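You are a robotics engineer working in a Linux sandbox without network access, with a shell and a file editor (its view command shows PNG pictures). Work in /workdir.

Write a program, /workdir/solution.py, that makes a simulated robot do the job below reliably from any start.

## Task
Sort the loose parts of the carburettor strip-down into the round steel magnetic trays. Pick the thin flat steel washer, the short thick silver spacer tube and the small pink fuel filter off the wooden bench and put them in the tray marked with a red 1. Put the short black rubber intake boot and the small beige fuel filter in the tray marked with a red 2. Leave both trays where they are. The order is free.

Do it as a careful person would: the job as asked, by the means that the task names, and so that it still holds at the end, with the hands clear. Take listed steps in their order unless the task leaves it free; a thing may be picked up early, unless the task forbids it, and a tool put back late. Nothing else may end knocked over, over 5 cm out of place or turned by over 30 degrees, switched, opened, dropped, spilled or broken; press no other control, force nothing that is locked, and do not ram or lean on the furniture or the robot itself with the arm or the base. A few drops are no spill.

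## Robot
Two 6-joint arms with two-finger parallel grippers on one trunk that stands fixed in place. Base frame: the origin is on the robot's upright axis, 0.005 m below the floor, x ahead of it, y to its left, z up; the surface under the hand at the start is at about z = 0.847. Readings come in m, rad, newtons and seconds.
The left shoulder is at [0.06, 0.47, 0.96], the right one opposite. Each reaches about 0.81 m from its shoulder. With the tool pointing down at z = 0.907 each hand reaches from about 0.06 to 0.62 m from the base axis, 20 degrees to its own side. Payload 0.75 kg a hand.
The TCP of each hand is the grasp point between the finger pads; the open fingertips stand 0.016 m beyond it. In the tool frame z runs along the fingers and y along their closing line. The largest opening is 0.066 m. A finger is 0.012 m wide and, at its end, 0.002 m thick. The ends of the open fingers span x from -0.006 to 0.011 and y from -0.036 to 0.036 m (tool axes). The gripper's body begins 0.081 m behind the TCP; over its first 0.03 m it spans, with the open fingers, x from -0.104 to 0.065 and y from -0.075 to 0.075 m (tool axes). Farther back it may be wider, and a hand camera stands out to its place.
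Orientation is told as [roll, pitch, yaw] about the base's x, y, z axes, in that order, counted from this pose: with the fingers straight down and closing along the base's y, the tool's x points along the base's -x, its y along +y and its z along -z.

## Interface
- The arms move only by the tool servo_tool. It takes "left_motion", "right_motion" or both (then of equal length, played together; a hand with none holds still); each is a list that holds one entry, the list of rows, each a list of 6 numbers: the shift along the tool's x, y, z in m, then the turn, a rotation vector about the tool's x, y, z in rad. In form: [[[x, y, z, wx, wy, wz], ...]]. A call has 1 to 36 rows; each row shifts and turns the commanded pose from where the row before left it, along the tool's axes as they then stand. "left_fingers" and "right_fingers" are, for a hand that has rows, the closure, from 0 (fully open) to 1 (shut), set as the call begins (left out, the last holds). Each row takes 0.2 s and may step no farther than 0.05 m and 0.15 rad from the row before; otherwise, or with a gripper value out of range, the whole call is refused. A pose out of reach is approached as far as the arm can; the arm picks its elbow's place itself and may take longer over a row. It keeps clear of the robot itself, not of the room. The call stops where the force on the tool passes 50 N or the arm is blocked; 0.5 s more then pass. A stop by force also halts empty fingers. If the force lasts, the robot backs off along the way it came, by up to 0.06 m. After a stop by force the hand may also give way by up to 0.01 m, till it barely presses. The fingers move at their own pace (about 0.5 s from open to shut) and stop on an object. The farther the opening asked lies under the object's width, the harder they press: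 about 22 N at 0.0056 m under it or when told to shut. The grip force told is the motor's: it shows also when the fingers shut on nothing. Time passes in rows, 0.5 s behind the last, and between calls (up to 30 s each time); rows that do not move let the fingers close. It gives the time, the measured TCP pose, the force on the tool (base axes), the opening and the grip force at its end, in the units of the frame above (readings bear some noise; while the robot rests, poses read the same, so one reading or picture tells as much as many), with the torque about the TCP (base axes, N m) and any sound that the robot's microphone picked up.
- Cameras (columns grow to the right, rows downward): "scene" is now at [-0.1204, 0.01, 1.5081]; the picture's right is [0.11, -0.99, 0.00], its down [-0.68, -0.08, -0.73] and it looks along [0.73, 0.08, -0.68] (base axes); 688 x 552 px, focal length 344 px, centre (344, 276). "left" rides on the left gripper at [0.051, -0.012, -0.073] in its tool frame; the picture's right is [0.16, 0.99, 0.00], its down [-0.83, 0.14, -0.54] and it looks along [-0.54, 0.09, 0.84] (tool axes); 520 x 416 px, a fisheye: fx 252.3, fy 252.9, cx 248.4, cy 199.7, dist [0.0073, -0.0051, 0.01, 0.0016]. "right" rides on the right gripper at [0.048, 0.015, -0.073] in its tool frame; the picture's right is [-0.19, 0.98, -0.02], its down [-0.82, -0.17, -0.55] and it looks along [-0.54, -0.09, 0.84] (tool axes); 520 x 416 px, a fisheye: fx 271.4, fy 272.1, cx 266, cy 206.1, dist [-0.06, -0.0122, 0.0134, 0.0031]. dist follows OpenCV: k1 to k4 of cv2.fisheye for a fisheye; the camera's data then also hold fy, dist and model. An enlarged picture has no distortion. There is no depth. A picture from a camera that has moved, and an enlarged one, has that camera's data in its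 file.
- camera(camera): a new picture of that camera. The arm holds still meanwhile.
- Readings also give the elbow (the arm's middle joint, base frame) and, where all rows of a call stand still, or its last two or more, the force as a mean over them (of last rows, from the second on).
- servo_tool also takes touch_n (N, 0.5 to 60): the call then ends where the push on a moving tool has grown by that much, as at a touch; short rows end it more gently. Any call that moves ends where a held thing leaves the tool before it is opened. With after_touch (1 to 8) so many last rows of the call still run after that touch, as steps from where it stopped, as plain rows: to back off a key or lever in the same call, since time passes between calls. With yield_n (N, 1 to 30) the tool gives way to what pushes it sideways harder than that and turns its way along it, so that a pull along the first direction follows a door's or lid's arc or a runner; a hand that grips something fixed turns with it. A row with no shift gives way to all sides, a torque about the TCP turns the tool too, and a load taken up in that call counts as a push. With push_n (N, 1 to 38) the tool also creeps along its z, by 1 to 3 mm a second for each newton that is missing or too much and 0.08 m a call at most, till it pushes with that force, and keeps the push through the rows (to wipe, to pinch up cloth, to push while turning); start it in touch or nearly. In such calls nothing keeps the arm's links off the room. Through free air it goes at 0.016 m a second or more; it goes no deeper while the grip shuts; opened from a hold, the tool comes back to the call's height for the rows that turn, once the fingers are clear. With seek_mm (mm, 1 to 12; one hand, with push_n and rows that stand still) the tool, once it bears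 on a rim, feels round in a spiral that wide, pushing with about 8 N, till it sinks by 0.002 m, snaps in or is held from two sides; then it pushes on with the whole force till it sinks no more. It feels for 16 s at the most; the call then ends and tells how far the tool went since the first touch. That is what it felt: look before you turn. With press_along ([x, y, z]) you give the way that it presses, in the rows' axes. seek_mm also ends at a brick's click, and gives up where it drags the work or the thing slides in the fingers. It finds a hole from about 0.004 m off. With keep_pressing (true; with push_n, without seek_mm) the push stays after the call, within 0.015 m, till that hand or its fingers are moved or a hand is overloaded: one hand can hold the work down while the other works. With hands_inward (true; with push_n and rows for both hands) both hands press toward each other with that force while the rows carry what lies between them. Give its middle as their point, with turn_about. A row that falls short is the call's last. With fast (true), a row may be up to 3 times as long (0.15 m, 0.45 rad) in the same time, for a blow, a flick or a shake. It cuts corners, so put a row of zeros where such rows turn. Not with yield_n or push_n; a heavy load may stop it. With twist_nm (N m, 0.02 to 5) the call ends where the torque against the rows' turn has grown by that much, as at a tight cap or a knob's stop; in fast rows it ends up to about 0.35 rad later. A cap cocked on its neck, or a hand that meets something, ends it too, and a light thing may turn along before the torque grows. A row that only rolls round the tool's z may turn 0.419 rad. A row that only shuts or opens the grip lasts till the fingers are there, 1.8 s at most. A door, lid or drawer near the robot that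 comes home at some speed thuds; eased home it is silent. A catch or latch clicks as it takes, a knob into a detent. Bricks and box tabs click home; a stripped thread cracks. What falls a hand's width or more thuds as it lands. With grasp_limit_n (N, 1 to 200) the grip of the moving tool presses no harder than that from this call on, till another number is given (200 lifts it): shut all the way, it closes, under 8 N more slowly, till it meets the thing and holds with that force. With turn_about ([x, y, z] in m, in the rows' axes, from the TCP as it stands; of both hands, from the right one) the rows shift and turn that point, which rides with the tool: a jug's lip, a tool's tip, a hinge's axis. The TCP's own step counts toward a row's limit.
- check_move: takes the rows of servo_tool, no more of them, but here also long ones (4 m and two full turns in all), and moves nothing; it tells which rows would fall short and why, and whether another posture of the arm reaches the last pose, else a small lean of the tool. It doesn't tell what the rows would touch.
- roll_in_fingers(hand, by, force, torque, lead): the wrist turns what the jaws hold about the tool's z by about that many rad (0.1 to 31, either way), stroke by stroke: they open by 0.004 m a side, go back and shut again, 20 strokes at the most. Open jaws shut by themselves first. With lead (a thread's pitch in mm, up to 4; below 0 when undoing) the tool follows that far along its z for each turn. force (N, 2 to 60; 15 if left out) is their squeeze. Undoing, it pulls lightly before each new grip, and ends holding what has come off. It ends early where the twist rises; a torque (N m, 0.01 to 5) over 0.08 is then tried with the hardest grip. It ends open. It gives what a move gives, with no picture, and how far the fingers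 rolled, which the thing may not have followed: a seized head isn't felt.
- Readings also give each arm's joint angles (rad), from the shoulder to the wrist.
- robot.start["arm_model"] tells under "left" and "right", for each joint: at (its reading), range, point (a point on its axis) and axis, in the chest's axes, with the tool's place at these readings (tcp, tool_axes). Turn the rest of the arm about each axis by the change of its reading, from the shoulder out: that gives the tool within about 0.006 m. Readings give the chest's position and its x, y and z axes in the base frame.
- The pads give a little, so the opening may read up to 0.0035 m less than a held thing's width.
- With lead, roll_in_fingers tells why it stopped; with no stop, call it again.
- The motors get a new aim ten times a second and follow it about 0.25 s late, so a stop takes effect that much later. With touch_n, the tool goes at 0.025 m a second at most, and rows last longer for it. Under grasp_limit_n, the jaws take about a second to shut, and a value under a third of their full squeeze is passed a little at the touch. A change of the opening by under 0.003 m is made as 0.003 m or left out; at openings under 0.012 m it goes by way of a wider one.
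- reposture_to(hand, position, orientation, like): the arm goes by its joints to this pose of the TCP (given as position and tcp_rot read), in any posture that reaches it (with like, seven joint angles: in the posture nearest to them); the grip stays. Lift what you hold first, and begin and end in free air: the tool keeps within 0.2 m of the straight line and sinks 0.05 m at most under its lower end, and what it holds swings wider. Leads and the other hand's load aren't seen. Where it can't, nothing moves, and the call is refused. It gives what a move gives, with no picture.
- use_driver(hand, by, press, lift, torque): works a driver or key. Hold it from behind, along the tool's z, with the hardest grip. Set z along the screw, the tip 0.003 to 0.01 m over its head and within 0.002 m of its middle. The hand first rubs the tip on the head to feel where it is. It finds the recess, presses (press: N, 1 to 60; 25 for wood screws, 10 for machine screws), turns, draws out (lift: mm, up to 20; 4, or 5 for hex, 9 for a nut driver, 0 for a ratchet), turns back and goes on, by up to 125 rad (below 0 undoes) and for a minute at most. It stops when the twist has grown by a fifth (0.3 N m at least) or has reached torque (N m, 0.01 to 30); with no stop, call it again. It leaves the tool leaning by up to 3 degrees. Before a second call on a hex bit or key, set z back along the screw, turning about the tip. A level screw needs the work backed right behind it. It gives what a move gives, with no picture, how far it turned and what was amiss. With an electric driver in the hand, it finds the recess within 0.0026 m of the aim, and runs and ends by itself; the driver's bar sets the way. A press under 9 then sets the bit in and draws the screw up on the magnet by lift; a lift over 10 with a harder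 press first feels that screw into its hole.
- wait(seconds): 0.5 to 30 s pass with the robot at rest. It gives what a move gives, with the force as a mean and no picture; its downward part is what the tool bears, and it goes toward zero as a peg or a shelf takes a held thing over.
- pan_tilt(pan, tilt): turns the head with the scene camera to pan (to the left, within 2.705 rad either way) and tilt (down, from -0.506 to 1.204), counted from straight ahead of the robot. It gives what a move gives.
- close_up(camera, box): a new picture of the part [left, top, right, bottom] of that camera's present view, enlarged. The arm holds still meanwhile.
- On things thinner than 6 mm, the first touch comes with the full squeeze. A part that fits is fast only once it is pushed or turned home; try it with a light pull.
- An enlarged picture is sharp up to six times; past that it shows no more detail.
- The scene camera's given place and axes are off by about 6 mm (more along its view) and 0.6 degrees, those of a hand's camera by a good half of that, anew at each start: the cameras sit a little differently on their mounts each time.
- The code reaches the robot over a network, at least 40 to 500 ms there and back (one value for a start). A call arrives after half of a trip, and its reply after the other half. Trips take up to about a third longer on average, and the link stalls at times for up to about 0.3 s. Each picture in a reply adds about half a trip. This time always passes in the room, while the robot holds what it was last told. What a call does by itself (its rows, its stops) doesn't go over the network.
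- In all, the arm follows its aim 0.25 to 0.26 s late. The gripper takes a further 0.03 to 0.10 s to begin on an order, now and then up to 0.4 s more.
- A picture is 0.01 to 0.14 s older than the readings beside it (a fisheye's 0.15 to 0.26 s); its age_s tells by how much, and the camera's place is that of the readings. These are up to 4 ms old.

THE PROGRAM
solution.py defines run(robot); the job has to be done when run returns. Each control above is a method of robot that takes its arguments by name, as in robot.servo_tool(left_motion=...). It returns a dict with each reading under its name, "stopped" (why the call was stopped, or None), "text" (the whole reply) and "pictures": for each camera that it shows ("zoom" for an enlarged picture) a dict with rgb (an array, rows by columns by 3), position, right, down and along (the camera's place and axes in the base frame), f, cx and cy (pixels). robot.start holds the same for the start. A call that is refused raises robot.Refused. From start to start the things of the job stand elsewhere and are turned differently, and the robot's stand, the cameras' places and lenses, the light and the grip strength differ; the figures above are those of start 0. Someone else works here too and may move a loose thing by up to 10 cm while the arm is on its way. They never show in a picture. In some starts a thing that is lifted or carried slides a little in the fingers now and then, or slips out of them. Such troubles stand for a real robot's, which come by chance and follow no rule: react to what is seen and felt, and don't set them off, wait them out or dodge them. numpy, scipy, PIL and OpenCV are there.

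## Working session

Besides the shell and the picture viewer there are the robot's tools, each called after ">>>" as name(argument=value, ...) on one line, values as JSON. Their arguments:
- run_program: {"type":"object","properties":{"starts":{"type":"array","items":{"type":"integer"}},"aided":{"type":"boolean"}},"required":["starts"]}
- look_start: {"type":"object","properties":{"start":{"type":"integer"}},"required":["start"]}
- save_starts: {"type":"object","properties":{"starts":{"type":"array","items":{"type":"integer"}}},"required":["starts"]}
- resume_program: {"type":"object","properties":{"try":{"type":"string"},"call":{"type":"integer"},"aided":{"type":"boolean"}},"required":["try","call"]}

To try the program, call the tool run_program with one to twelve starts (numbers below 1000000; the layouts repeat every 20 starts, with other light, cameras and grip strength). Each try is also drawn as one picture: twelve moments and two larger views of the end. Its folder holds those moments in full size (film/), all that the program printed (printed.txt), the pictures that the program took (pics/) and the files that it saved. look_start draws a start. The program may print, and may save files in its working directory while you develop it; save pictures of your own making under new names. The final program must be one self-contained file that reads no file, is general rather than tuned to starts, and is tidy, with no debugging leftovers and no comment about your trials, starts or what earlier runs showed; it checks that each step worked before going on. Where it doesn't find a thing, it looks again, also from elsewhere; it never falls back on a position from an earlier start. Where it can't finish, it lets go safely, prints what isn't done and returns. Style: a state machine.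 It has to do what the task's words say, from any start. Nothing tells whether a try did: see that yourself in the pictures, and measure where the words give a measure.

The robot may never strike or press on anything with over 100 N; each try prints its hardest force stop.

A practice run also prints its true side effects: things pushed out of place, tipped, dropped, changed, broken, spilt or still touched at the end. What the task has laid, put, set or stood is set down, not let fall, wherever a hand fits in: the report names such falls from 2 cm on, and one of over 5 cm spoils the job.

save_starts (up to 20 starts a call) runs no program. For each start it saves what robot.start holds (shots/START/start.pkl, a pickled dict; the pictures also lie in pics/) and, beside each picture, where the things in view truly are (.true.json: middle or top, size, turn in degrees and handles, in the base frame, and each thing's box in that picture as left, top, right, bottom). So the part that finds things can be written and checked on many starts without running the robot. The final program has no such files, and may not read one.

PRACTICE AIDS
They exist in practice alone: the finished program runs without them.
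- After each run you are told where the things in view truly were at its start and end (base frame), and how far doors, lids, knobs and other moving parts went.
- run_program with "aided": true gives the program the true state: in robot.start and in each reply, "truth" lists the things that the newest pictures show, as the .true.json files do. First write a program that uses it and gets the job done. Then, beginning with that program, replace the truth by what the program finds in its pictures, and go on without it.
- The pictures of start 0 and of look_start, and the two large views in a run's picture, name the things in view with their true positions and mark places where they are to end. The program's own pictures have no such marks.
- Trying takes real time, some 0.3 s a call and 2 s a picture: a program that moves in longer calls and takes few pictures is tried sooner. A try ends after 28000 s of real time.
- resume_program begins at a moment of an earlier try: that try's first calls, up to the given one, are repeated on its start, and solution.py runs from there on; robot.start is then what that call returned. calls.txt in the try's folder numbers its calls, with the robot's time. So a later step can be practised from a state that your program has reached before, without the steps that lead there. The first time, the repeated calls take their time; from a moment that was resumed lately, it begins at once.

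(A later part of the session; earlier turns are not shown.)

```bash
cd /workdir && sed -n 620,1180p solution.py
```

```text
    part = best_of(parts)
    return part if part and part.score > SURE else None


def likeliest(parts):
    return sorted((part for part in parts if part.score > FAINT), key=lambda part: -part.score)[:3]


class Clutter:
    """The other things on the bench, each taken to be a few times as tall as it is wide."""

    def __init__(self, plan, known):
        edges = np.linalg.norm(np.gradient(plan.colour, axis=(0, 1)), axis=(0, 3)) > 0.11
        self.plan, self.mask = plan, plan.not_wood() | edges & plan.valid
        self.leave_out(known)

    def leave_out(self, things):
        mask = self.mask & ~self.plan.covered_by(things, 0.008)
        self.mask = ndimage.binary_opening(ndimage.binary_closing(mask, np.ones((7, 7))), np.ones((4, 4)))
        width = 2 * self.plan.cell * ndimage.maximum_filter(ndimage.distance_transform_edt(self.mask), 15)
        self.height = np.minimum(2 * width, 0.2) * ndimage.binary_dilation(self.mask, iterations=2)

    def is_bare(self, point):
        return sample(np.float32(self.plan.valid & ~self.mask), self.plan.cells_behind([point]))[0] > 0.5

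    def intrusion(self, points):
        """How deep these points may lie in it. One before bare wood, as the scene camera looks, does not."""
        depth = self.plan.z + sample(self.height, self.plan.cells(points)) - np.maximum(points[:, 2], self.plan.z)
        return np.max(depth * (sample(self.height, self.plan.cells_behind(points)) > 0), initial=0)


class Bench:
    """What is known of the bench, on the map that the scene camera's picture gives of it."""

    def __init__(self, scene, z, shoulders):
        self.scene, self.z, self.shoulders = scene, z, shoulders
        self.middle = scene.position[:2] + 0.7 * heading(bearing(scene.axes[2]))
        self.trays, self.parts, self.clutter = {}, {}, None
        self.doubtful, self.refuted = [], []
        self.cost_of_touching = 0.25

    @property
    def size(self):
        return np.median([tray.size for tray in self.trays.values()] or [1.0])

    def is_sorted(self, name):
        tray = self.trays.get(KINDS[name].tray)
        return name in self.parts and tray is not None and tray.holds(self.parts[name].xy)

    def note_trays(self, view, centre, half):
        """Enters the trays in view. A known one goes by where it stood before, since parts may cover its digit."""
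        for tray in find_trays(view, centre, half, self.z):
            former = [digit for digit, known in self.trays.items() if distance(known.xy, tray.xy) < 0.11]
            digit = former[0] if former else read_digit(view, tray)
            if former or digit and digit not in self.trays:
                self.trays[digit] = tray

    def note_scene(self, scene):
        """Takes a new survey as the map."""
        self.scene, self.doubtful = scene, []
        self.note_trays(scene, self.middle, 0.7)
        floors = [Plan(scene, tray.xy, 0.04, tray.floor, 0.002).colour for tray in self.trays.values()]
        if floors:
            scene.remove_cast(np.median(floors, axis=(0, 1, 2))[1:])
        plan = Plan(scene, self.middle, 0.65, self.z, 0.0015)
        for name in KINDS:
            self.note_part(plan, name)
        self.clutter = Clutter(plan, [*self.trays.values(), *self.parts.values()])

    def note_part(self, plan, name):
        """Enters a part from a survey.

        A survey sees poorly into trays, so a part has left one only if it shows on wood that was bare before.
        """
        known = self.parts.pop(name, None)
        if known and known.base > self.z:
            part = convincing(each for each in self.candidates_on_wood(plan, name)
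                              if self.clutter.is_bare(each.centre)) or known
        else:
            part = known and self.confirm(plan.view, known)
        if not part:
            candidates = likeliest(self.candidates_on_wood(plan, name))
            part = convincing(candidates)
            self.doubtful += [] if part else candidates
        if part:
            self.parts[name] = part

    def refute(self, name):
        """Notes that a part is not where it was thought to be."""
        self.refuted.append(self.parts.pop(name))

    def allow_touching(self):
        """As a last resort, takes what looks like a part for one even if it lies against something else."""
        self.cost_of_touching, self.refuted = 0.1, []

    def rescale(self, factor, point, to):
        """Scales the whole map about a point and moves that point to another."""
        def mapped(place):
            return (to + factor * (np.resize(place, 3) - point))[:len(place)]

        self.z = mapped([0, 0, self.z])[2]
        for things in (self.trays, self.parts):
            for key, thing in things.items():
                things[key] = replace(thing, xy=mapped(thing.xy), base=mapped([0, 0, thing.base])[2],
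                                      size=factor * thing.size)
        plan = self.clutter.plan
        plan.corner, plan.cell, plan.z = mapped(plan.corner), factor * plan.cell, self.z
        self.scene.position = mapped(self.scene.position)

    def rate(self, view, guess, slack):
        """The part fitted near guess, scored by its outline, its colour and by not belonging to something larger."""
        on_steel = guess.base > self.z
        part = fit_part(view, replace(guess, size=self.size), slack, STEEL_ON_STEEL if on_steel and guess.flat else 1)
        around = Plan(view, part.xy, 0.06, part.base, 0.0012)
        own = around.covered_by([part], 0)
        if not (own & around.valid).any():
            return replace(part, score=0)
        shade, *tint = body_colour(view, part)
        gloom = 0.3 * (view is not self.scene) + 0.4 * on_steel
        background = np.median(around.colour[around.valid, 0])
        misfit = colour_misfit(KINDS[part.name], np.array(tint), shade - background, gloom)
        known = [*self.trays.values(), *(other for other in self.parts.values() if other.name != part.name)]
        foreign = around.not_wood() & ~around.covered_by(known, 0.004)
        attached = ndimage.binary_propagation(own, mask=own | foreign) & ~around.covered_by([part], 0.004)
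        touching = min(1, 3 * attached.sum() / own.sum())
        return replace(part, score=part.score - 0.1 * misfit - self.cost_of_touching * touching)

    def confirm(self, view, part):
        """The part as view shows it near its place, or None. A faint outline will do just where a clear one lay."""
        seen = self.rate(view, part, 0.012)
        unturned = part.upright or abs(wrapped(seen.yaw - part.yaw, np.pi)) < 0.2
        unmoved = unturned and distance(seen.xy, part.xy) < 0.004
        if unmoved and seen.score > FAINT and not part.flat:
            seen = replace(seen, score=max(seen.score, part.score))
        return convincing([seen])

    def bulky_besides(self, name):
        return [part for part in self.parts.values() if part.name != name and not part.flat]

    def may_be(self, part):
        """False where another part lies, or where a hand has twice looked for this one in vain."""
        taken = any(distance(other.xy, part.xy) < 0.015 for other in self.bulky_besides(part.name))
        in_vain = sum(other.name == part.name and distance(other.xy, part.xy) < 0.01 for other in self.refuted)
        return not taken and in_vain < 2

    def candidates_on_wood(self, plan, name):
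        """The part fitted at each patch within reach that has its colour and about its size."""
        kind = KINDS[name]
        alike = np.exp(-colour_misfit(kind, blur(plan.colour, 1)[..., 1:], blur(plan.against_wood[1], 1))) * plan.valid
        beyond = np.hypot(kind.radius, kind.length / 2) + np.array([0.003, 0.011])
        patches = ring_mean(alike, plan.cell, 0, kind.radius)
        patches -= ring_mean(np.maximum(alike, plan.not_wood()), plan.cell, *beyond)
        patches *= np.min([distance(plan.points, shoulder) for shoulder in self.shoulders], axis=0) < 0.85
        patches *= ~plan.covered_by([*self.trays.values(), *self.bulky_besides(name)], 0.002)
        for (col, row), upright in product(peaks(patches, 8, 0.12)[:24 // len(kind.stances)], kind.stances):
            guess = Part(name, np.zeros(2), self.z, upright)
            xy = plan.view.at_height(plan.view.project(plan.points[row, col]), guess.centre[2])[:2]
            part = self.rate(plan.view, replace(guess, xy=xy), 0.004 + kind.length / 2)
            if self.may_be(part):
                yield part

    def candidates_in(self, tray, view, name):
        spots = tray.xy + np.vstack([[0, 0], 0.034 * heading(np.arange(8) * np.pi / 4)])
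        for xy, upright in product(spots, KINDS[name].stances):
            part = self.rate(view, Part(name, xy, tray.floor, upright), 0.018)
            if distance(part.xy, tray.xy) < 0.8 * tray.radius and self.may_be(part):
                yield part


FINGERTIP = np.array([0.0025, 0.0, 0.016])
WRIST_SPAN = 0.601
USUAL_SAG, MOST_SAG = 0.045, 0.1
FINGER_DEPTHS = (0, 0.004, 0.008, 0.013, 0.02, 0.03, 0.04, 0.055, 0.075)
FINGER = np.array([FINGERTIP + [x * (0.005 + 0.33 * depth), y * min(0.002 + 0.43 * depth, 0.03), -depth]
                   for depth, x, y in product(FINGER_DEPTHS, (-1, 0, 1), (0, 1))])
HAND_BODY = np.array([*product((-0.03, 0, 0.03), np.linspace(-0.078, 0.078, 11), [-0.077]),
                      *product((0.045, 0.063), np.linspace(-0.03, 0.03, 5), (-0.066, -0.085, -0.11)),
                      *product((-0.115, -0.09, -0.065), (-0.03, 0, 0.03), [-0.098]),
                      *product((-0.045, 0.045), (-0.04, 0, 0.04), (-0.15, -0.2))])
WIDE_BOX = (-0.85, -0.68, 0.85, 0.28)
FINGER_BOX = (-0.52, -0.42, 0.52, 0.32)
NOTHING = np.zeros((0, 3))


def finger_points(opening):
    """Points on each of the two fingers, in the tool frame."""
    return [(FINGER + [0, opening / 2, 0]) * [1, side, 1] for side in (-1, 1)]


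def finger_edges(opening):
    """The outline of both fingertips as the hand's camera sees it, in the tool frame."""
    edges = []
    for side in (-1, 1):
        near, far = (FINGERTIP + [x, side * opening / 2, 0] for x in (0.005, -0.005))
        outer = near + [0, side * 0.0019, 0]
        for start, end in ((outer + [0.0037, side * 0.0077, -0.018], outer), (near, far),
                           (far, far + [-0.0087, side * 0.0024, -0.025])):
            points, steps = line(start, end, 14)
            edges.append((points[2:-2], side * steps[2:-2]))
    return joined(edges)


def fit_mount(view, opening):
    """A hand's view with the pose in the tool frame that suits the fingers' outline, and the share that fits."""
    points, steps = finger_edges(opening)
    light = blur(colours(view.rgb)[..., 0], 1.0)
    along = view.project(points + steps) - view.project(points)
    outward = along[:, ::-1] * [-1, 1] / np.linalg.norm(along, axis=1, keepdims=True)
    doubt = np.repeat([0.004, 0.005], 3)

    def contrast(pixels):
        return np.clip(sample(light, pixels + 4 * outward) - sample(light, pixels - 4 * outward), -0.4, 0.4)

    def changed(by):
        shift, turn = np.split(by * doubt, 2)
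        return View(view.rgb, view.lens, view.axes @ turned_by(turn).T, view.position + shift)

    shifts = np.stack(np.meshgrid(*[np.linspace(-0.012, 0.012, 25)] * 3), axis=-1).reshape(-1, 1, 3)
    change = np.append(shifts[contrast(view.project(points - shifts)).mean(axis=1).argmax(), 0], np.zeros(3)) / doubt
    for reach in (6, 4, 4):
        across = changed(change).project(points) + np.linspace(-reach, reach, 81)[:, None, None] * outward
        rise = sample(np.exp(light), across + outward) - sample(np.exp(light), across - outward)
        found = across[rise.argmax(axis=0), np.arange(len(points))]
        fit = least_squares(lambda by: np.append(((changed(by).project(points) - found) * outward).sum(axis=1), by),
                            change, loss="soft_l1")
        change = fit.x
    return changed(change), np.mean((np.abs(fit.fun[:-6]) < 1) & (contrast(found) > 0.2))


class Arm:
    """One arm: its readings, the pose it was last told, and how far its hand truly lies from the readings."""

    def __init__(self, robot, name):
        self.robot, self.name = robot, name
        self.side = 1 if name == "left" else -1
        model = robot.start["arm_model"][name]
        joints = np.array(model["point"])
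        self.shoulder = robot.start["chest position"] + joints[1]
        self.upper, self.fore, self.hand = np.linalg.norm(np.diff([*joints[1::2], model["tcp"]], axis=0), axis=1)
        self.note(robot.start)
        self.aim, self.aim_known = self.read, True
        self.shift, self.turn = np.zeros(3), np.eye(3)
        self.camera = robot.start["pictures"][name]
        eye = View.of(self.camera)
        self.given_mount = (eye.axes @ self.read.axes, (eye.position - self.read.position) @ self.read.axes)
        self.mount, self.mount_fit, self.calibrated = self.given_mount, 0.0, False
        self.cast = np.zeros(2)
        self.load, self.slipped, self.sag = NOTHING, False, USUAL_SAG

    def note(self, reply):
        axes = Rotation.from_euler("xyz", reply[f"{self.name}_tcp_rot"]).as_matrix() @ FINGERS_DOWN
        self.read = Pose(np.array(reply[f"{self.name}_position"]), axes)
        self.opening = reply[f"{self.name}_grip_width"]
        self.borne = reply[f"{self.name}_force"][2]
        self.joints = list(reply[f"{self.name}_joint angles"])

    @property
    def pose(self):
        """Where the hand truly is, on the scene camera's map."""
        return Pose(self.read.position + self.shift, self.turn @ self.read.axes)

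    def reading_for(self, pose):
        return Pose(pose.position - self.shift, self.turn.T @ pose.axes)

    def wrist(self, pose):
        return pose.position - self.hand * pose.axes[:, 2]

    def elbow(self, pose):
        along = self.wrist(pose) - self.shoulder
        span = np.linalg.norm(along)
        along /= span
        across = UP - along * along[2]
        ahead = min(self.upper, (span ** 2 + self.upper ** 2 - self.fore ** 2) / (2 * span))
        return self.shoulder + ahead * along + np.sqrt(self.upper ** 2 - ahead ** 2) * across / np.linalg.norm(across)

    def to_polar(self, pose):
        """The wrist's bearing and distance from the shoulder, the TCP's height, and the hand's lean and twist."""
        wrist = self.wrist(pose) - self.shoulder
        local = about_z(-bearing(wrist)) @ pose.axes @ FINGERS_DOWN
        lean = np.cross(UP, local[:, 2])
        lean *= np.arccos(np.clip(local[2, 2], -1, 1)) / max(np.linalg.norm(lean), 1e-9)
        twist = bearing((turned_by(-lean) @ local)[:, 0])
        return np.array([bearing(wrist), np.hypot(*wrist[:2]), pose.position[2], *lean[:2], twist])

    def from_polar(self, azimuth, radius, z, lean_x=0.0, lean_y=0.0, twist=0.0):
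        """The pose with these polar measures, drawn in as far as the arm's length asks."""
        axes = about_z(azimuth) @ turned_by([lean_x, lean_y, 0]) @ about_z(twist) @ FINGERS_DOWN
        rise = z - self.hand * axes[2, 2] - self.shoulder[2]
        radius = min(radius, np.sqrt(WRIST_SPAN ** 2 - rise ** 2))
        return Pose(np.append(self.shoulder[:2] + radius * heading(azimuth) + self.hand * axes[:2, 2], z), axes)

    def path(self, poses, step):
        """Poses a step apart at most that swing about the shoulder through these."""
        path = poses[:1]
        for pose in poses[1:]:
            start, end = self.to_polar(path[-1]), self.to_polar(pose)
            coarse = [self.from_polar(*polar) for polar in np.linspace(start, end, 7)]
            strides = np.linalg.norm(rows_along(coarse).reshape(-1, 2, 3), axis=-1) / [step, min(5 * step, 0.13)]
            count = int(6 * strides.max()) + 1
            path += [self.from_polar(*polar) for polar in np.linspace(start, end, count + 1)[1:]]
        return path

    def follow(self, aims, step=0.03, opening=None, **options):
        """Leads the aim through these poses. Returns why the arm stopped short of the last, or None."""
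        if opening is not None:
            options[f"{self.name}_fingers"] = float(np.clip(1 - opening / MAX_OPENING, 0, 1))
        path = self.path([self.aim, *aims], step)
        for first in range(0, len(path) - 1, 36):
            part = path[first:first + 37]
            reply = self.robot.servo_tool(**{f"{self.name}_motion": [rows_along(part).tolist()]}, **options)
            self.note(reply)
            self.aim = part[-1]
            self.slipped |= "left the tool" in reply["text"]
            short = "out of reach" in reply["text"]
            self.aim_known &= not (short or reply["stopped"])
            far_off = (np.abs(rows_along([self.read, self.aim])) > np.repeat([0.03, 0.1], 3)).any()
            if reply["stopped"] or short and far_off:
                self.aim = self.read
                return reply["stopped"] or "the arm fell short"
            self.sag = np.clip(self.aim.position[2] - self.read.position[2], self.sag, MOST_SAG)
        return None

    def go(self, *poses, **options):
        """Takes the hand through these true poses, to within its sag."""
        return self.follow([self.reading_for(pose) for pose in poses], **options)

    def lag(self):
        """The shift and the turn by which the hand trails its aim."""
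        return np.append(np.clip(self.aim.position - self.read.position, -0.018, MOST_SAG),
                         np.clip(rotation_vector(self.aim.axes @ self.read.axes.T), -0.07, 0.07))

    def steer(self, pose, lag, **options):
        """Aims past a true pose nearby by this lag, which makes up for the hand's sag."""
        goal = self.reading_for(pose)
        aim = Pose(goal.position + lag[:3], turned_by(lag[3:]) @ goal.axes)
        return self.follow([aim, aim], **options)

    def glide(self, poses):
        """Steers along these true poses. Tells whether the hand got to the last.

        A joint that turns back sticks at first, so the strides grow only while hand and elbow keep their heights.
        """
        ahead, stride, lag = self.path(poses, 0.002), 0, self.lag()
        for _ in range(len(ahead) + 12):
            lag[2], droop = self.lag()[2], self.elbow(self.aim) - self.elbow(self.read)
            if self.steer(ahead[0], lag, step=0.025):
                break
            too_low = ahead[0].position[2] - self.pose.position[2]
            if too_low < 0.006 and len(ahead) == 1:
                return True
            sticks = abs(too_low) > 0.0025 or abs(self.elbow(self.aim) - self.elbow(self.read) - droop)[2] > 0.002
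            stride = 0 if too_low > 0.008 else 1 if sticks else min(stride + 1, 12)
            ahead = ahead[stride:] or ahead[-1:]
        return False

    def is_at(self, pose, near, level=0.2):
        shift, turn = rows_along([self.pose, pose]).reshape(2, 3)
        return np.linalg.norm(shift) < near and abs(turn[0]) < level

    def settle(self, pose, **options):
        """Brings the hand to a true pose in free air. Tells whether it got near."""
        for _ in range(6):
            self.steer(pose, self.lag(), step=0.015, **options)
            if self.is_at(pose, 0.003, 0.008):
                break
        return self.is_at(pose, 0.012)

    def lower(self, pose):
        """Eases the hand down to a true pose, or until something bears it. Returns how far above it stays."""
        above = np.inf
        for _ in range(10):
            stopped = self.steer(pose, self.lag(), step=0.005)
            before, above = above, self.pose.position[2] - pose.position[2]
            if stopped or above < 0.0015 or (self.borne > 9 and before - above < 0.001):
                break
        return above

    def press(self, aim, force):
        """Goes to an aim nearby while pressing down with this force. Returns how far the hand sank."""
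        before = self.read.position[2]
        stopped = self.follow([aim] * 8, push_n=force, press_along=(-UP @ aim.axes).tolist())
        sunk = before - self.read.position[2]
        self.aim, self.aim_known = self.read if stopped else aim.moved(-sunk * UP), False
        return sunk

    def bear_down(self, force=2):
        """Lets the hand sink until it rests on what is below."""
        for _ in range(6):
            if self.press(self.aim, force) < 0.001:
                break

    def slide(self, pose, tolerances):
        """Slides the fingertips over what they rest on to a true pose, within these shifts and turns of the tool."""
        for _ in range(8):
            off = rows_along([self.pose, pose.at_height(self.pose.position[2])])[0]
            if (np.abs(off) < tolerances).all():
                break
            self.press(Pose(self.aim.place(off[:3]), self.aim.axes @ turned_by(off[3:])), 2)

    def rise(self, z):
        """Lifts the hand to z at least. If a stop or a push has left the aim in doubt, it is set anew there."""
        for _ in range(3):
            if self.pose.position[2] < z - 0.005:
                self.follow([self.aim.at_height(z + self.sag - self.shift[2])], step=0.012)
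        if not self.aim_known:
            orientation = Rotation.from_matrix(self.aim.axes @ FINGERS_DOWN).as_euler("xyz")
            with suppress(self.robot.Refused):
                self.note(self.robot.reposture_to(hand=self.name, position=self.aim.position.tolist(),
                                                  orientation=orientation.tolist(), like=self.joints))
                self.aim_known = True

    def park(self, aim):
        """Rises, drawing the hand in, and swings round to a high aim."""
        azimuth, radius, z, *_ = self.to_polar(self.aim)
        top = aim.position[2]
        self.follow([self.aim.at_height(min(z + 0.05, top)), self.from_polar(azimuth, min(radius, 0.33), top), aim])

    def rest(self, rows=2, **options):
        return self.follow([self.aim] * rows, **options)

    def photograph(self, box, mount):
        """An enlarged picture of this box (in rad) of the hand's camera, with mount as its pose in the tool frame."""
        height, width = self.camera["rgb"].shape[:2]
        corners = np.reshape(box, (2, 2)) * self.camera["f"] + [self.camera["cx"], self.camera["cy"]]
        corners = np.clip(corners, 0, [width, height]).astype(int)
        view = View.of(self.robot.close_up(camera=self.name, box=corners.ravel().tolist())["pictures"]["zoom"])
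        return View(view.rgb, view.lens, *mount)

    def calibrate(self):
        """Finds how the camera truly sits on the hand from where it sees the empty fingers, till two looks agree."""
        if not self.calibrated:
            self.rest(3, opening=0.04)
            view, fit = fit_mount(self.photograph(FINGER_BOX, self.given_mount), self.opening)
            self.calibrated = min(fit, self.mount_fit) > 0.75 and np.linalg.norm(view.position - self.mount[1]) < 0.0015
            if fit > max(self.mount_fit, 0.6):
                self.mount, self.mount_fit = (view.axes, view.position), fit

    def look(self, box=WIDE_BOX):
        """What the hand's camera sees past the fingers and their load, with its pose on the map."""
        view, pose = self.photograph(box, self.mount), self.pose
        view.remove_cast(self.cast)
        clouds = [view.project(points) for points in (*finger_points(self.opening), self.load) if len(points)]
        fingers = filled_hulls(view.valid.shape, clouds, 0.015 * view.lens[0, 0])
        return View(view.rgb, view.lens, view.axes @ pose.axes.T, pose.place(view.position), np.uint8(~fingers))

    def look_at(self, point, half=0.045):
        """An enlarged look at what lies within half of a point."""
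        ray = self.mount[0] @ ((point - self.pose.position) @ self.pose.axes - self.mount[1])
        angles = np.clip(heading(bearing(ray)) * np.arctan2(np.hypot(*ray[:2]), ray[2]), [-0.8, -0.6], [0.8, 0.6])
        spread = np.clip(half / np.linalg.norm(ray), 0.17, 0.6)
        return self.look([*(angles - spread), *(angles + spread)])

    def correct(self, view):
        """Takes this as the true pose of the hand's camera."""
        axes = view.axes.T @ self.mount[0]
        self.turn = axes @ self.read.axes.T
        self.shift = view.position - axes @ self.mount[1] - self.read.position


def rows_along(path):
    """The steps from each pose to the next, in the tool's axes."""
    return np.array([np.append((b.position - a.position) @ a.axes, rotation_vector(a.axes.T @ b.axes))
                     for a, b in zip(path, path[1:])])


def hidden_by(arm, pose, eye, rays):
    """Which of these rays from eye meet the arm when its hand is at pose."""
    elbow, wrist = arm.elbow(pose), arm.wrist(pose)
    balls = [(arm.shoulder - 0.1 * UP, 0.11), (pose.place([0, 0, -0.11]), 0.135), (pose.place([0, 0, -0.02]), 0.08)]
    balls += zip(np.linspace(arm.shoulder, elbow, 8), np.linspace(0.06, 0.1, 8))
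    balls += zip(np.linspace(elbow, wrist, 8), [0.065] * 8)
    rays = rays / np.linalg.norm(rays, axis=-1, keepdims=True)
    return np.any([rays @ (centre - eye) > np.sqrt(max((centre - eye) @ (centre - eye) - radius ** 2, 0))
                   for centre, radius in balls], axis=0)


class Survey:
    """A sharp picture of the bench, pieced together from enlargements while the arms keep out of the way."""

    def __init__(self, robot, arms, picture):
        self.robot, self.arms = robot, arms
        self.overview = View.of(picture)
        height, width = self.overview.valid.shape
        self.pixels = np.dstack(np.meshgrid(np.arange(width), np.arange(height)))
        self.rays = self.overview.rays(self.pixels)
        self.zoom = min(6, round(1500 / picture["f"]))
        lens = self.overview.lens * [[self.zoom], [self.zoom], [1]]
        lens[:2, 2] += (self.zoom - 1) / 2
        self.seen = np.zeros((height, width), bool)
        self.view = View(self.enlarged(self.overview.rgb), lens, self.overview.axes, self.overview.position)

    def enlarged(self, image):
        return image.repeat(self.zoom, axis=0).repeat(self.zoom, axis=1)

    def interest(self, heights, breadth):
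        """How much each pixel matters: the bench within reach does, most of all straight ahead of the head."""
        facing = bearing(self.overview.axes[2])
        weight = 0
        for z in heights:
            ground = self.overview.at_height(self.pixels, z)
            reach = np.min([distance(ground, arm.shoulder) for arm in self.arms], axis=0)
            ahead, aside = np.moveaxis((ground - self.overview.position) @ about_z(facing)[:, :2], -1, 0)
            wanted = (0.2 < reach) & (reach < 0.82) & (ahead > 0.3) & (np.abs(aside) < 1.8 * breadth)
            weight = weight + wanted * ahead ** 2 * np.exp(-0.5 * (aside / breadth) ** 2)
        return weight / max(weight.sum(), 1e-9)

    def parking(self, arm, wanted, z):
        """The pose at height z in which an arm hides least of what is wanted."""
        poses = [arm.from_polar(azimuth, 0.28, z) for azimuth in arm.side * np.arange(0, 1.7, 0.4)]
        behind = bearing(arm.shoulder - self.overview.position)
        if abs(behind - bearing(self.overview.axes[2])) < 0.75:
            poses += [arm.from_polar(behind + way * 1.45, 0.42, z, lean_y=-0.2) for way in (-arm.side, arm.side)]
        hidden = [16 * wanted[::4, ::4][hidden_by(arm, pose, self.overview.position, self.rays[::4, ::4])].sum()
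                  for pose in poses]
        return poses[np.argmin(hidden + 0.002 * np.arange(len(poses)))]

    def clear_of(self, poses):
        return ~np.any([hidden_by(arm, pose, self.overview.position, self.rays)
                        for arm, pose in zip(self.arms, poses)], axis=0)

    def take(self, interest, z, enough):
        """Goes on, with the hands at height z, until another posture would show less than enough more."""
        for _ in range(4):
            wanted = interest * ~self.seen
            poses = [self.parking(arm, wanted, z) for arm in self.arms]
            if wanted[self.clear_of(poses)].sum() < enough:
                break
            for arm, pose in zip(self.arms, poses):
                arm.park(pose)
            self.add_tiles(wanted, enough / 4)
        self.view.valid = self.enlarged(self.seen).astype(np.uint8)
        return self.view

    def add_tiles(self, wanted, least):
        clear = self.clear_of([arm.read for arm in self.arms])
        whole = self.robot.camera(camera="scene")["pictures"]["scene"]["rgb"]
        wanted = wanted * clear
        height, width = np.array(clear.shape) // self.zoom
        while wanted.sum() > least:
            top = min(np.searchsorted(wanted.sum(axis=1).cumsum(), least / 2), clear.shape[0] - height)
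            band = wanted[top:top + height].sum(axis=0).cumsum()
            left = min(np.searchsorted(band, min(least, band[-1]) / 4), clear.shape[1] - width)
            box = np.s_[top:top + height, left:left + width]
            if wanted[box].sum() > least:
                corners = [int(edge) for edge in (left, top, left + width, top + height)]
                tile = View.of(self.robot.close_up(camera="scene", box=corners)["pictures"]["zoom"])
                self.paste(tile, box, whole[box], clear[box] & ~self.seen[box])
            wanted[:top] = wanted[top:top + height, :left + width] = 0

    def paste(self, tile, box, reference, new):
        """Lays the new part of a tile into the picture, as bright as the same box of the whole view."""
        large = tuple(slice(self.zoom * span.start, self.zoom * span.stop) for span in box)
        warp = (self.view.lens @ np.linalg.inv(tile.lens))[:2] - [[0, 0, large[1].start], [0, 0, large[0].start]]
        mask = self.enlarged(new)
        rgb = cv2.warpAffine(tile.rgb, warp, mask.shape[::-1], flags=cv2.INTER_CUBIC, borderMode=cv2.BORDER_REPLICATE)
        small = cv2.resize(rgb, new.shape[::-1], interpolation=cv2.INTER_AREA)
        gain = np.median((reference + 1.0) / (small + 1.0), axis=(0, 1))
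        self.view.rgb[large][mask] = np.clip(rgb[mask] * gain, 0, 255)
        self.seen[box] |= new
```

```bash
cd /workdir && sed -n 1180,1440p solution.py
```

```text
def bench_height(scene, arm):
    """The height at which the scene camera's map of the wood puts the hand as high as it is read; or None."""
    view, eye = arm.look(), scene.position[2]
    z = max(np.arange(0.76, 1.07, 0.03), key=lambda z: len(match_grain(scene, view, z, 0.003, 0.075)[0]))
    for _ in range(4):
        found = localise(scene, view, z, 0.075)
        if found is None:
            return None
        arm.correct(found)
        if abs(arm.shift[2]) < 0.003:
            break
        z = eye - (eye - z) * (eye - arm.read.position[2]) / (eye - arm.pose.position[2])
    return z


PITCHES = np.radians(np.arange(0, 61, 5))
VIEWING_PITCH = np.radians(36)
TWISTS = np.radians(np.arange(-90, 91, 15))


@dataclass(frozen=True, eq=False)
class Hold:
    """A hand's pose at a part where it is taken or set down, the part's width there and the fingers' play beside it."""

    arm: Arm
    pose: Pose
    part: Part
    width: float
    play: float
    cost: float

    @property
    def opening(self):
        return min(self.width + 2 * self.play, MAX_OPENING)

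    @property
    def load(self):
        """The part's surface in the tool frame."""
        return (self.part.hull() - self.pose.position) @ self.pose.axes

    def as_closed(self, seen):
        """The hold now that the fingers have centred the seen part, and squared it if they are at its width."""
        position, across = self.arm.pose.position, heading(self.pose.closing)
        xy = seen.xy + across * (across @ (position[:2] - seen.xy))
        yaw = self.part.yaw if seen.upright or self.arm.opening < self.width + 0.002 else seen.yaw
        part = replace(self.part, xy=xy, base=seen.base, yaw=yaw)
        return replace(self, pose=Pose(position, self.pose.axes), part=part)


class InTray:
    """A tray as a target. A part goes best to one side of the middle, which leaves room for the next."""

    OFFSETS = {(0, 0.018): 0, (0.012, 0.018): 0.6, (-0.012, 0.018): 0.6, (0, 0.024): 1, (0, 0.008): 2,
               (0.018, 0.024): 2.5, (-0.018, 0.024): 2.5, (0.024, 0): 3}

    def __init__(self, tray):
        self.middle = np.append(tray.xy, tray.floor)

    def spots(self, yaw):
        """The places, with their costs, for a part that lies along yaw."""
        return [(self.middle[:2] + side * about_z(yaw)[:2, :2] @ offset, cost)
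                for side, (offset, cost) in product((-1, 1), self.OFFSETS.items())]


class HandOver:
    """The bench between the things on it as a target, for one arm to leave a part there and the taker to fetch it."""

    def __init__(self, bench, arms, taker):
        places = [thing.xy for thing in (*bench.parts.values(), *bench.trays.values())]
        points = [np.append(xy, bench.z) for pair in combinations(places, 2) for xy in np.linspace(*pair, 7)[1:-1]]
        rated = [(sum(min(strain(arm, pose) for pose in reach_over(arm, point)) for arm in arms), point)
                 for point in points
                 if all(distance(point, tray.xy) > tray.radius + 0.04 for tray in bench.trays.values())]
        self.rated = sorted(rated, key=lambda spot: spot[0])[:20] or [(np.inf, points[0])]
        self.middle, self.taker = self.rated[0][1], taker

    def spots(self, yaw):
        """The places, with their costs, for a part that lies along yaw."""
        return [(point[:2], cost + (wrapped(yaw - bearing(point - self.taker.shoulder), np.pi) / 0.6) ** 2)
                for cost, point in self.rated]


def hand_axes(closing, pitch):
    """The tool's axes when it closes level along this bearing and leans with its camera's side down."""
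    return about_z(closing - np.pi / 2) @ turned_by([0, -pitch, 0]) @ FINGERS_DOWN


def viewing_pose(arm, pose, z):
    """A pose at height z from which the hand's camera sees past the fingers what lies under pose."""
    axes = hand_axes(pose.closing, min(pose.pitch, VIEWING_PITCH))
    return Pose(arm.wrist(pose) + arm.hand * axes[:, 2] + 0.03 * np.cross(UP, axes[:, 1]), axes).at_height(z)


def strain(arm, pose):
    """How awkward a pose is for an arm; infinite beyond its reach."""
    reading = arm.reading_for(pose)
    _, radius, _, lean_x, lean_y, twist = arm.to_polar(reading)
    span = np.linalg.norm(arm.wrist(reading) - arm.shoulder)
    if span > WRIST_SPAN - 0.002 or radius < 0.15 or abs(twist) > 2.2:
        return np.inf
    excesses = np.maximum([(span - 0.53) / 0.03, (0.25 - radius) / 0.04, (pose.pitch - 0.87) / 0.07], 0)
    return np.sum(np.square([*excesses, lean_x / 0.4, lean_y / 0.45, twist / 1.2]))


def clash(bench, pose, opening, floor, name=None, load=NOTHING):
    """How badly the hand and its load crowd anything that rises above floor, but the named part."""
    points = pose.place(np.concatenate([*finger_points(opening), HAND_BODY, load]))
    things = [*bench.trays.values(), *(part for part in bench.parts.values() if part.name != name)]
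    around = np.column_stack([heading(np.arange(6) * np.pi / 3), -np.ones(6)])
    cost = 0
    for margin, weight in ((0, 20), (0.003, 4), (0.007, 1)):
        near = (points[:, None] + margin * around).reshape(-1, 3)
        depth = np.max([thing.top_over(near) - np.maximum(near[:, 2], floor) for thing in things], initial=0)
        cost += weight * (np.sqrt(depth / 0.005) + np.sqrt(bench.clutter.intrusion(near) / 0.05))
    return cost


def by_cost(holds):
    return sorted((hold for hold in holds if np.isfinite(hold.cost)), key=lambda hold: hold.cost)


def ranked(bench, holds, loaded=False):
    """The holds within reach, best first once it counts what they would touch."""
    rated = []
    for hold in by_cost(holds)[:400]:
        while rated and rated[0].cost <= hold.cost:
            yield rated.pop(0)
        cost = clash(bench, hold.pose, hold.opening, hold.part.base, hold.part.name, hold.load if loaded else NOTHING)
        rated = by_cost([*rated, replace(hold, cost=hold.cost + cost)])
    yield from rated


def ways_to_close(arm, part):
    """Bearings along which the fingers can close on a part, each with its yaw once held, its width and a cost."""
    if part.upright:
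        square = bearing(part.xy - arm.shoulder[:2]) + np.pi / 2
        yaw = square if part.flat else square - np.pi / 2
        return [(square + twist, yaw + twist, 2 * part.radius, part.flat * (twist / 0.7) ** 2) for twist in TWISTS]
    across = [(part.yaw + side + skew, part.yaw + skew, 2 * part.radius, (skew / 0.18) ** 2)
              for side, skew in product((-np.pi / 2, np.pi / 2), (0, -0.2, 0.2, -0.4, 0.4))]
    by_ends = [(part.yaw + side, part.yaw, part.length + 2 * part.spigot, 8 if part.spigot else 4)
               for side in (0, np.pi)]
    return across + by_ends


def grip_point(part, pitch):
    """The point of the tool frame that lies at the part's centre when the fingers hold it.

    A flat part is pinched where the fingertips touch the bench, which for leaning fingers is at their corners.
    A standing one is held above what sticks out at its foot.
    """
    if part.flat:
        x, held_at, tips_at = np.interp(pitch, [0, 0.09, 0.35], [0.001, 0.0042, 0.006]), part.height / 2, 0
    elif part.upright:
        x, held_at, tips_at = 0, 0.7 * part.height, 0.4 * part.height
    else:
        x, held_at, tips_at = 0, part.height / 2, 0.003
    depth = (held_at - tips_at - (0.005 - x) * np.sin(pitch)) / np.cos(pitch)
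    return FINGERTIP + [x, 0, -depth] + (held_at - part.height / 2) * np.array([np.sin(pitch), 0, np.cos(pitch)])


def tilt_cost(part, tilt):
    """The cost of setting a part down tilted by this much; a standing one would topple."""
    return (tilt / (0.07 if part.upright and not part.flat else 0.25)) ** 2


def reach_over(arm, point):
    """For each pitch, the hand's pose at a point with its fingers leaning away from the shoulder."""
    return [Pose(point, hand_axes(bearing(point - arm.shoulder) + np.pi / 2, pitch)) for pitch in PITCHES]


def grips(arm, part, goal):
    """The ways for an arm to take a part, with a cost that counts the stretch to the point goal."""
    goal = goal + 0.012 * np.append(heading(bearing(arm.shoulder - goal)), 0)
    at_goal = np.array([strain(arm, pose) for pose in reach_over(arm, goal)])
    for pitch, (closing, yaw, width, cost) in product(PITCHES, ways_to_close(arm, part)):
        axes = hand_axes(closing, pitch)
        pose = Pose(part.centre - axes @ grip_point(part, pitch), axes)
        cost += strain(arm, pose) + np.min(at_goal + tilt_cost(part, PITCHES - pitch))
        if part.flat and pitch:
            cost += 6 + (pitch / 0.15) ** 2
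        for play, tight in ((0.008, 0), (0.004, 2)):
            yield Hold(arm, pose, replace(part, yaw=yaw), width, play, cost + tight)


def plan_grip(bench, arms, part, target):
    """The best hold on a part from which it can also be set down well at target; or None."""
    tried = {}
    for grip in ranked(bench, [grip for arm in arms for grip in grips(arm, part, target.middle + 0.02 * UP)]):
        if len(tried) == 8 or any(other.cost <= grip.cost for other in tried.values()):
            break
        manner = (grip.arm.name, grip.width, round(grip.pose.pitch / 0.16))
        if manner not in tried:
            place = plan_release(bench, grip, target)
            tried[manner] = replace(grip, cost=grip.cost + max(0, place.cost - 8) if place else np.inf)
    return next(iter(by_cost(tried.values())), None)


def plan_release(bench, grip, target):
    """The best hold for setting a held part down at target; or None."""
    arm, load, floor, holds = grip.arm, grip.load, target.middle[2], []
    for pitch, closing in product(PITCHES, bearing(target.middle - arm.shoulder) + np.pi / 2 + TWISTS):
        axes, yaw = hand_axes(closing, pitch), grip.part.yaw + closing - grip.pose.closing
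        lowest = np.min(np.concatenate([load, FINGER]) @ axes[2])
        for xy, cost in target.spots(yaw):
            pose = Pose(np.append(xy - axes[:2] @ load.mean(axis=0), floor - lowest), axes)
            cost += strain(arm, pose) + tilt_cost(grip.part, pitch - grip.pose.pitch)
            laid = replace(grip.part, xy=xy, base=floor, yaw=yaw, score=0)
            holds.append(Hold(arm, pose, laid, grip.width, 0.003, cost))
    return next(ranked(bench, holds, loaded=True), None)


def lift_to_clear(bench, pose, opening, load=NOTHING):
    """How far above pose the hand and its load pass over everything."""
    return next((lift for lift in np.arange(0, 0.16, 0.005)
                 if clash(bench, pose.moved(lift * UP), opening, bench.z, load=load) < 1), 0.16)


def safe_height(bench, arm, pose):
    """The least height, from that of pose up, at which an empty hand gets there untouched even if it sags."""
    way = arm.path([arm.pose.at_height(pose.position[2]), pose], 0.02)
    return pose.position[2] + max(lift_to_clear(bench, each.moved(-arm.sag * UP), MAX_OPENING) for each in way)


def low_way(bench, arm, pose):
    """Poses close together that lead a loaded hand to pose at its height, with ramps over what is in the way."""
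    step = 0.008
    way = arm.path([arm.pose.at_height(pose.position[2]), pose], step)
    lifts = [lift_to_clear(bench, each.moved(-0.009 * UP), arm.opening, arm.load) for each in way]
    along = step * np.arange(len(way))
    ramps = lifts - np.maximum(np.abs(along[:, None] - along) - step, 0)
    return [each.moved(lift * UP) for each, lift in zip(way, ramps.max(axis=1))]


GRIP_FORCE, PINCH_FORCE, PINCH_PRESS = 10, 60, 12
PINCH_ROLLS = np.radians([0, 0, 0, 0.6, -0.6, 0, 1.2, -1.2])
MOST_APPROACHES = 12
WIDEST_SEARCH = 0.7
HOVER = 0.06


class State(Enum):
    SURVEY = auto()
    MEASURE = auto()
    CHOOSE = auto()
    SEARCH = auto()
    APPROACH = auto()
    GRASP = auto()
    CARRY = auto()
    RELEASE = auto()
    CHECK = auto()
    RECOVER = auto()
    FINISH = auto()
    DONE = auto()


class Job:
    """The state machine. Each state has a method of its name, which returns the next state."""

    def __init__(self, robot):
```

```bash
cd /workdir && sed -n 1440,1790p solution.py
```

```text
    def __init__(self, robot):
        self.robot = robot
        self.arms = [Arm(robot, name) for name in HANDS]
        self.top = np.clip(max(arm.read.position[2] for arm in self.arms), 1.15, 1.21)
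        self.scene = View.of(robot.start["pictures"]["scene"])
        self.bench = self.grip = self.place = self.hand_over = None
        self.entered, self.approaches, self.lifts, self.trays_missed = (Counter() for _ in range(4))
        self.surveyed = self.scaled = self.sure_of_height = False
        self.breadth, self.leads, self.not_set_down = 0.35, [], set()
        self.rolls = cycle(PINCH_ROLLS)

    def run(self):
        state = State.SURVEY
        while state is not State.DONE:
            self.entered[state] += 1
            try:
                state = getattr(self, state.name.lower())()
            except self.robot.Refused as refusal:
                print(f"A call was refused in {state.name}: {refusal}")
                state = State.RECOVER if self.entered[State.RECOVER] < 5 else State.DONE
        for name in self.unsorted():
            print(f"Not done: the {name} is not known to be in tray {KINDS[name].tray}.")
        for name in self.not_set_down:
            print(f"Not done: the {name} slipped out of the fingers and has not been set down since.")

    def survey(self):
        """Maps the bench with the scene camera."""
        survey, eye = Survey(self.robot, self.arms, self.robot.start["pictures"]["scene"]), self.scene.position
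        interest = survey.interest([self.bench.z] if self.bench else [0.83, 0.99], self.breadth)
        self.scene, self.surveyed = survey.take(interest, self.top, 0.004 / self.breadth), True
        self.scene.position = eye
        return self.take_stock() if self.bench else State.MEASURE

    def measure(self):
        """Finds the bench's height from where a hand's camera and the scene camera see the same wood."""
        middle = self.scene.at_height(self.scene.lens[:2, 2], 0.9)
        for swing, arm in product((0, 0.4, -0.4), sorted(self.arms, key=lambda arm: distance(arm.shoulder, middle))):
            self.make_room(arm)
            aim = arm.from_polar(bearing(middle - arm.shoulder) + swing, 0.36, self.top, lean_y=-0.3)
            arm.follow([aim, aim])
            arm.calibrate()
            z = bench_height(self.scene, arm)
            if z is not None:
                self.bench = Bench(self.scene, z, [arm.shoulder for arm in self.arms])
                return self.take_stock()
        return State.FINISH

    def choose(self):
        """Picks the next part and the hold on it, or decides to look again, and more widely."""
        bench = self.bench
        missing = any(name not in bench.parts for name in KINDS) or any(digit not in bench.trays for digit in TRAYS)
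        if missing and self.leads:
            return State.SEARCH
        if any(self.wants_moving(name) and self.plan(bench.parts[name], self.arms) for name in KINDS):
            return State.APPROACH
        if not self.surveyed:
            return State.SURVEY
        if not missing or self.breadth > WIDEST_SEARCH:
            return State.FINISH
        ahead = about_z(bearing(self.scene.axes[2]))[:2, :2]
        self.leads = [bench.middle + ahead @ offset for offset in product((-0.12, 0.05), (0.3, 0.1, -0.1, -0.3))]
        self.breadth, self.surveyed = 1.5 * self.breadth, False
        if self.breadth > WIDEST_SEARCH:
            bench.allow_touching()
        return State.SEARCH

    def search(self):
        """Looks with a hand's camera at the next place where something that is missing may be."""
        xy = self.leads.pop(0)
        arm, view = self.look_down_on(xy)
        if view:
            if any(digit not in self.bench.trays for digit in TRAYS):
                self.bench.note_trays(view, xy, 0.25)
            for name in [name for name in KINDS if name not in self.bench.parts]:
                self.spot(arm, view, name)
        return State.CHOOSE

    def approach(self):
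        """Goes over the part and makes sure that it is still there."""
        arm, bench, name = self.grip.arm, self.bench, self.grip.part.name
        self.approaches[name] += 1
        self.surveyed = False
        if not self.travel(arm, viewing_pose(arm, self.grip.pose, bench.z + HOVER + arm.sag)):
            return State.CHOOSE
        arm.calibrate()
        view = self.localise(arm, 0.06) or arm.look()
        if not (self.confirm(arm, name) or self.spot(arm, view, name)):
            bench.refute(name)
            return State.SURVEY
        moved = distance(bench.parts[name].xy, self.grip.part.xy) > 0.02
        return State.GRASP if not moved and self.plan(bench.parts[name], [arm]) else State.CHOOSE

    def grasp(self):
        """Takes a last look from just above the part, closes on it and lifts it."""
        grip, bench = self.grip, self.bench
        arm, part = grip.arm, grip.part
        self.travel(arm, grip.pose.at_height(bench.z + HOVER + arm.sag))
        arm.calibrate()
        if arm.settle(grip.pose.moved(0.03 * UP), opening=grip.opening):
            located = self.localise(arm, 0.02)
            seen = self.confirm(arm, part.name)
            if seen and (part.upright or abs(wrapped(seen.yaw - part.yaw, np.pi)) < 0.6):
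                pose = grip.pose.moved(seen.centre - part.centre)
                if self.touch_down(pose, located) if part.flat else arm.lower(pose) < (0.005 if self.scaled else 0.008):
                    arm.rest(6, opening=0, grasp_limit_n=PINCH_FORCE if part.flat else GRIP_FORCE)
                    if self.holding():
                        seen = bench.parts.pop(part.name)
                        self.grip = grip.as_closed(seen)
                        self.lifts[part.name] += 1
                        self.not_set_down.add(part.name)
                        arm.load = self.grip.load
                        return State.CARRY
        self.let_go(arm, grip.opening)
        return State.CHOOSE

    def carry(self):
        """Brings the part over its tray, and plans its place there by what the hand's camera shows."""
        arm, digit = self.grip.arm, KINDS[self.grip.part.name].tray
        self.place = self.plan_place()
        mishap = self.bring(viewing_pose(arm, self.place.pose, self.carrying_height()))
        if mishap:
            return mishap
        self.sure_of_height = self.localise(arm, 0.05) is not None and self.scaled
        if self.bench.trays[digit].holds(self.place.part.xy):
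            missed = not self.inspect_tray(arm, digit)
            self.trays_missed[digit] += missed
            if missed and self.trays_missed[digit] < 3:
                self.place, self.sure_of_height = self.grip, False
            else:
                self.place = self.plan_place()
        return self.bring(self.place.pose.at_height(self.carrying_height())) or State.RELEASE

    def release(self):
        """Sets the part down and lets go of it."""
        arm, place, name = self.place.arm, self.place, self.place.part.name
        arm.settle(place.pose.moved(0.028 * UP))
        margin = 0.004 if self.holding() and self.sure_of_height and place.pose.pitch < VIEWING_PITCH else 0.012
        if self.has_lost_part() or arm.lower(place.pose.moved(margin * UP)) + margin > 0.018 and self.has_lost_part():
            return State.SURVEY
        arm.bear_down()
        self.let_go(arm, place.opening)
        self.bench.parts[name] = place.part
        self.not_set_down.remove(name)
        return State.CHECK if self.bench.is_sorted(name) else State.CHOOSE if self.hand_over else State.SURVEY

    def check(self):
        """Looks whether the part lies in its tray."""
        arm, bench, name = self.place.arm, self.bench, self.place.part.name
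        pose = viewing_pose(arm, self.place.pose, bench.z + HOVER + arm.sag + 0.015)
        arm.go(pose, pose, opening=MAX_OPENING)
        self.localise(arm, 0.05)
        self.inspect_tray(arm, KINDS[name].tray)
        return State.CHOOSE if bench.parts[name].score else State.SURVEY

    def recover(self):
        """Sets down what a hand holds, so that the job can be taken up afresh."""
        for arm in self.arms:
            if len(arm.load):
                arm.bear_down()
                self.let_go(arm, self.grip.opening)
        return State.SURVEY if self.entered[State.RECOVER] < 4 else State.FINISH

    def finish(self):
        for arm in self.arms:
            arm.follow([arm.aim.at_height(self.top)], opening=MAX_OPENING)
        return State.DONE

    def take_stock(self):
        """Enters the newest survey. What it lacks may be one of its doubtful finds, or lie in or behind a tray."""
        bench, eye = self.bench, self.scene.position[:2]
        bench.note_scene(self.scene)
        self.leads = [part.xy for part in bench.doubtful]
        self.leads += [tray.xy + 0.04 * heading(bearing(tray.xy - eye)) for _, tray in sorted(bench.trays.items())]
        return State.CHOOSE

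    def unsorted(self):
        return [name for name in KINDS if not (self.bench and self.bench.is_sorted(name))]

    def wants_moving(self, name):
        """True for a part that is outside its tray, has fallen into it or has come to rest on its wall."""
        part, tray = self.bench.parts.get(name), self.bench.trays.get(KINDS[name].tray)
        if not part or not tray or self.approaches[name] >= MOST_APPROACHES:
            return False
        on_wall = distance(part.xy, tray.xy) > 0.53 * tray.radius and not part.flat
        return not tray.holds(part.xy) or name in self.not_set_down or on_wall and self.approaches[name] < 4

    def plan(self, part, arms):
        """Plans the hold on a part. If no arm reaches both it and its tray, one arm first lays it near the other."""
        bench = self.bench
        self.grip, self.hand_over = plan_grip(bench, arms, part, InTray(bench.trays[KINDS[part.name].tray])), None
        if bench.is_sorted(part.name) and part.name not in self.not_set_down:
            return self.grip is not None and self.grip.cost < 30
        for arm in arms:
            if not self.grip:
                self.hand_over = HandOver(bench, self.arms, self.other(arm))
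                self.grip = plan_grip(bench, [arm], part, self.hand_over)
        return self.grip is not None

    def plan_place(self):
        """Where to set the held part down; back where it was if nowhere else will do."""
        tray = self.bench.trays[KINDS[self.grip.part.name].tray]
        return plan_release(self.bench, self.grip, self.hand_over or InTray(tray)) or self.grip

    def carrying_height(self):
        """The TCP's height at which the held part passes over a tray's rim."""
        rim = self.bench.trays[KINDS[self.place.part.name].tray].centre[2]
        return rim + 0.013 + self.place.pose.position[2] - self.place.part.base

    def touch_down(self, pose, located):
        """Sets both open fingertips on the bench beside a flat part. Tells whether they got there.

        They must lie level to a degree, so after three failed pinches the hand is rolled a little either way.
        """
        arm, part = self.grip.arm, self.grip.part
        camera = arm.pose.place(arm.mount[1])[2] - self.bench.z
        arm.lower(pose.moved((0.004 if self.scaled else 0.008) * UP))
        arm.bear_down()
        early = arm.pose.position[2] - pose.position[2]
        if abs(early) > 0.014:
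            return False
        if located and not self.scaled:
            self.rescale(1 - early / camera, arm, early)
        else:
            arm.shift = arm.shift - early * UP
        self.confirm(arm, part.name)
        pose = self.grip.pose.moved(self.bench.parts[part.name].centre - part.centre)
        tolerances = [0.0007 if pose.pitch > 0.05 else 0.002, 0.002, np.inf, 0.005, 0.03, 0.1]
        arm.slide(Pose(pose.position, pose.axes @ turned_by([next(self.rolls), 0, 0])), tolerances)
        arm.bear_down(PINCH_PRESS)
        return True

    def rescale(self, factor, arm, early):
        """Gives the map its true scale and height, now that an arm has felt the bench this much too early."""
        under_camera = np.append(arm.pose.place(arm.mount[1])[:2], self.bench.z)
        self.bench.rescale(factor, under_camera, under_camera + early * UP - arm.shift)
        for each in self.arms:
            each.shift = np.zeros(3)
        self.scaled = True

    def holding(self):
        """Tells whether the fingers have stopped at the part's width; on a part that lies askew they stay wider."""
        grip = self.grip
        return 0.55 * grip.width < grip.arm.opening < grip.width + (0.001 if grip.part.flat else 1.4 * grip.play)

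    def has_lost_part(self):
        """Tells whether the part has slipped out of the fingers; if so, the hand is made ready again."""
        arm = self.grip.arm
        if arm.slipped:
            arm.rest(6)
            arm.slipped = False
        lost = arm.opening < 0.003
        if lost:
            print(f"The {self.grip.part.name} slipped out of the fingers.")
            arm.rise(self.bench.z + HOVER)
            self.let_go(arm, MAX_OPENING)
        return lost

    def bring(self, pose):
        """Takes the part to pose, low enough for a slip to do no harm. If that fails, returns the state to go to."""
        arm = self.grip.arm
        for _ in range(3):
            arrived = arm.glide(low_way(self.bench, arm, pose))
            if self.has_lost_part():
                return State.SURVEY
            if arrived:
                return None
        return State.RECOVER

    def let_go(self, arm, opening):
        arm.rest(4, opening=opening)
        arm.load, arm.slipped = NOTHING, False
        arm.rise(self.bench.z + HOVER)

    def other(self, arm):
        return next(each for each in self.arms if each is not arm)

    def make_room(self, arm):
        """Takes the other arm to its own side."""
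        other = self.other(arm)
        if other.aim.position[2] < self.top - 0.02 or other.side * other.to_polar(other.aim)[0] < 0.3:
            other.park(other.from_polar(0.4 * other.side, 0.28, self.top))

    def travel(self, arm, pose):
        """Takes an empty hand over everything on the way to pose. Tells whether it got there."""
        self.make_room(arm)
        if arm.aim.position[2] > self.top - 0.02:
            arm.follow([arm.from_polar(arm.to_polar(pose)[0], 0.3, self.top)])
            arm.calibrate()
        z = min(safe_height(self.bench, arm, pose), self.top - 0.03)
        arm.go(arm.pose.at_height(max(z, arm.pose.position[2])), pose.at_height(z), pose, pose)
        return arm.is_at(pose, arm.sag + 0.015)

    def look_down_on(self, xy):
        point = np.append(xy, self.bench.z + 0.02)
        options = [(strain(arm, pose), arm, pose) for arm in self.arms for pose in reach_over(arm, point)]
        cost, arm, pose = min(options, key=lambda option: option[0])
        if np.isfinite(cost) and self.travel(arm, viewing_pose(arm, pose, self.bench.z + 0.14)):
            arm.rest(opening=MAX_OPENING)
            return arm, self.localise(arm, 0.06)
        return arm, None

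    def localise(self, arm, slack):
        """Corrects an arm's pose by what its camera sees of the wood. Returns that view, or None."""
        view = localise(self.scene, arm.look(), self.bench.z, slack)
        if view:
            arm.correct(view)
            cast = cast_against(self.scene, view, self.bench.z)
            view.remove_cast(cast)
            arm.cast = arm.cast + cast
        return view

    def confirm(self, arm, name, guess=None):
        """Looks closely at where a part is thought to be, and enters it if it is there."""
        guess = guess or self.bench.parts[name]
        part = self.bench.confirm(arm.look_at(guess.centre), guess)
        if part:
            self.bench.parts[name] = part
            self.bench.clutter.leave_out([part])
        return part

    def spot(self, arm, view, name):
        """Looks for a part anywhere in a hand's view, and then closely at what is most like it."""
        bench = self.bench
        candidates = list(bench.candidates_on_wood(Plan(view, arm.pose.position, 0.22, bench.z, 0.0015), name))
        for tray in bench.trays.values():
            if self.lifts[name] and distance(tray.xy, arm.pose.position) < 0.12:
                candidates += bench.candidates_in(tray, arm.look_at(np.append(tray.xy, tray.floor), 0.065), name)
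        return any(self.confirm(arm, name, replace(guess, score=0)) for guess in likeliest(candidates))

    def inspect_tray(self, arm, digit):
        """Enters where a tray and the parts in it now are. Tells whether the tray is about where it was."""
        bench, tray = self.bench, self.bench.trays[digit]
        view = arm.look_at(np.append(tray.xy, tray.floor), 0.09)
        seen = fit_tray(view, tray, 0.03, [tray.size])
        in_sight = sample(view.valid, view.project(seen.outline(view.position)[0])).mean()
        unmoved = distance(seen.xy, tray.xy) < 0.008
        if seen.score < (max(0.08, 0.3 * in_sight) if unmoved else max(0.2, 0.5 * in_sight)):
            return False
        bench.trays[digit] = replace(tray, xy=seen.xy)
        inside = [replace(part, xy=part.xy + seen.xy - tray.xy) for part in bench.parts.values() if tray.holds(part.xy)]
        for part in inside:
            found = bench.confirm(view, part) or convincing(bench.candidates_in(seen, view, part.name))
            bench.parts[part.name] = found or part
        return True


def run(robot):
    Job(robot).run()
```

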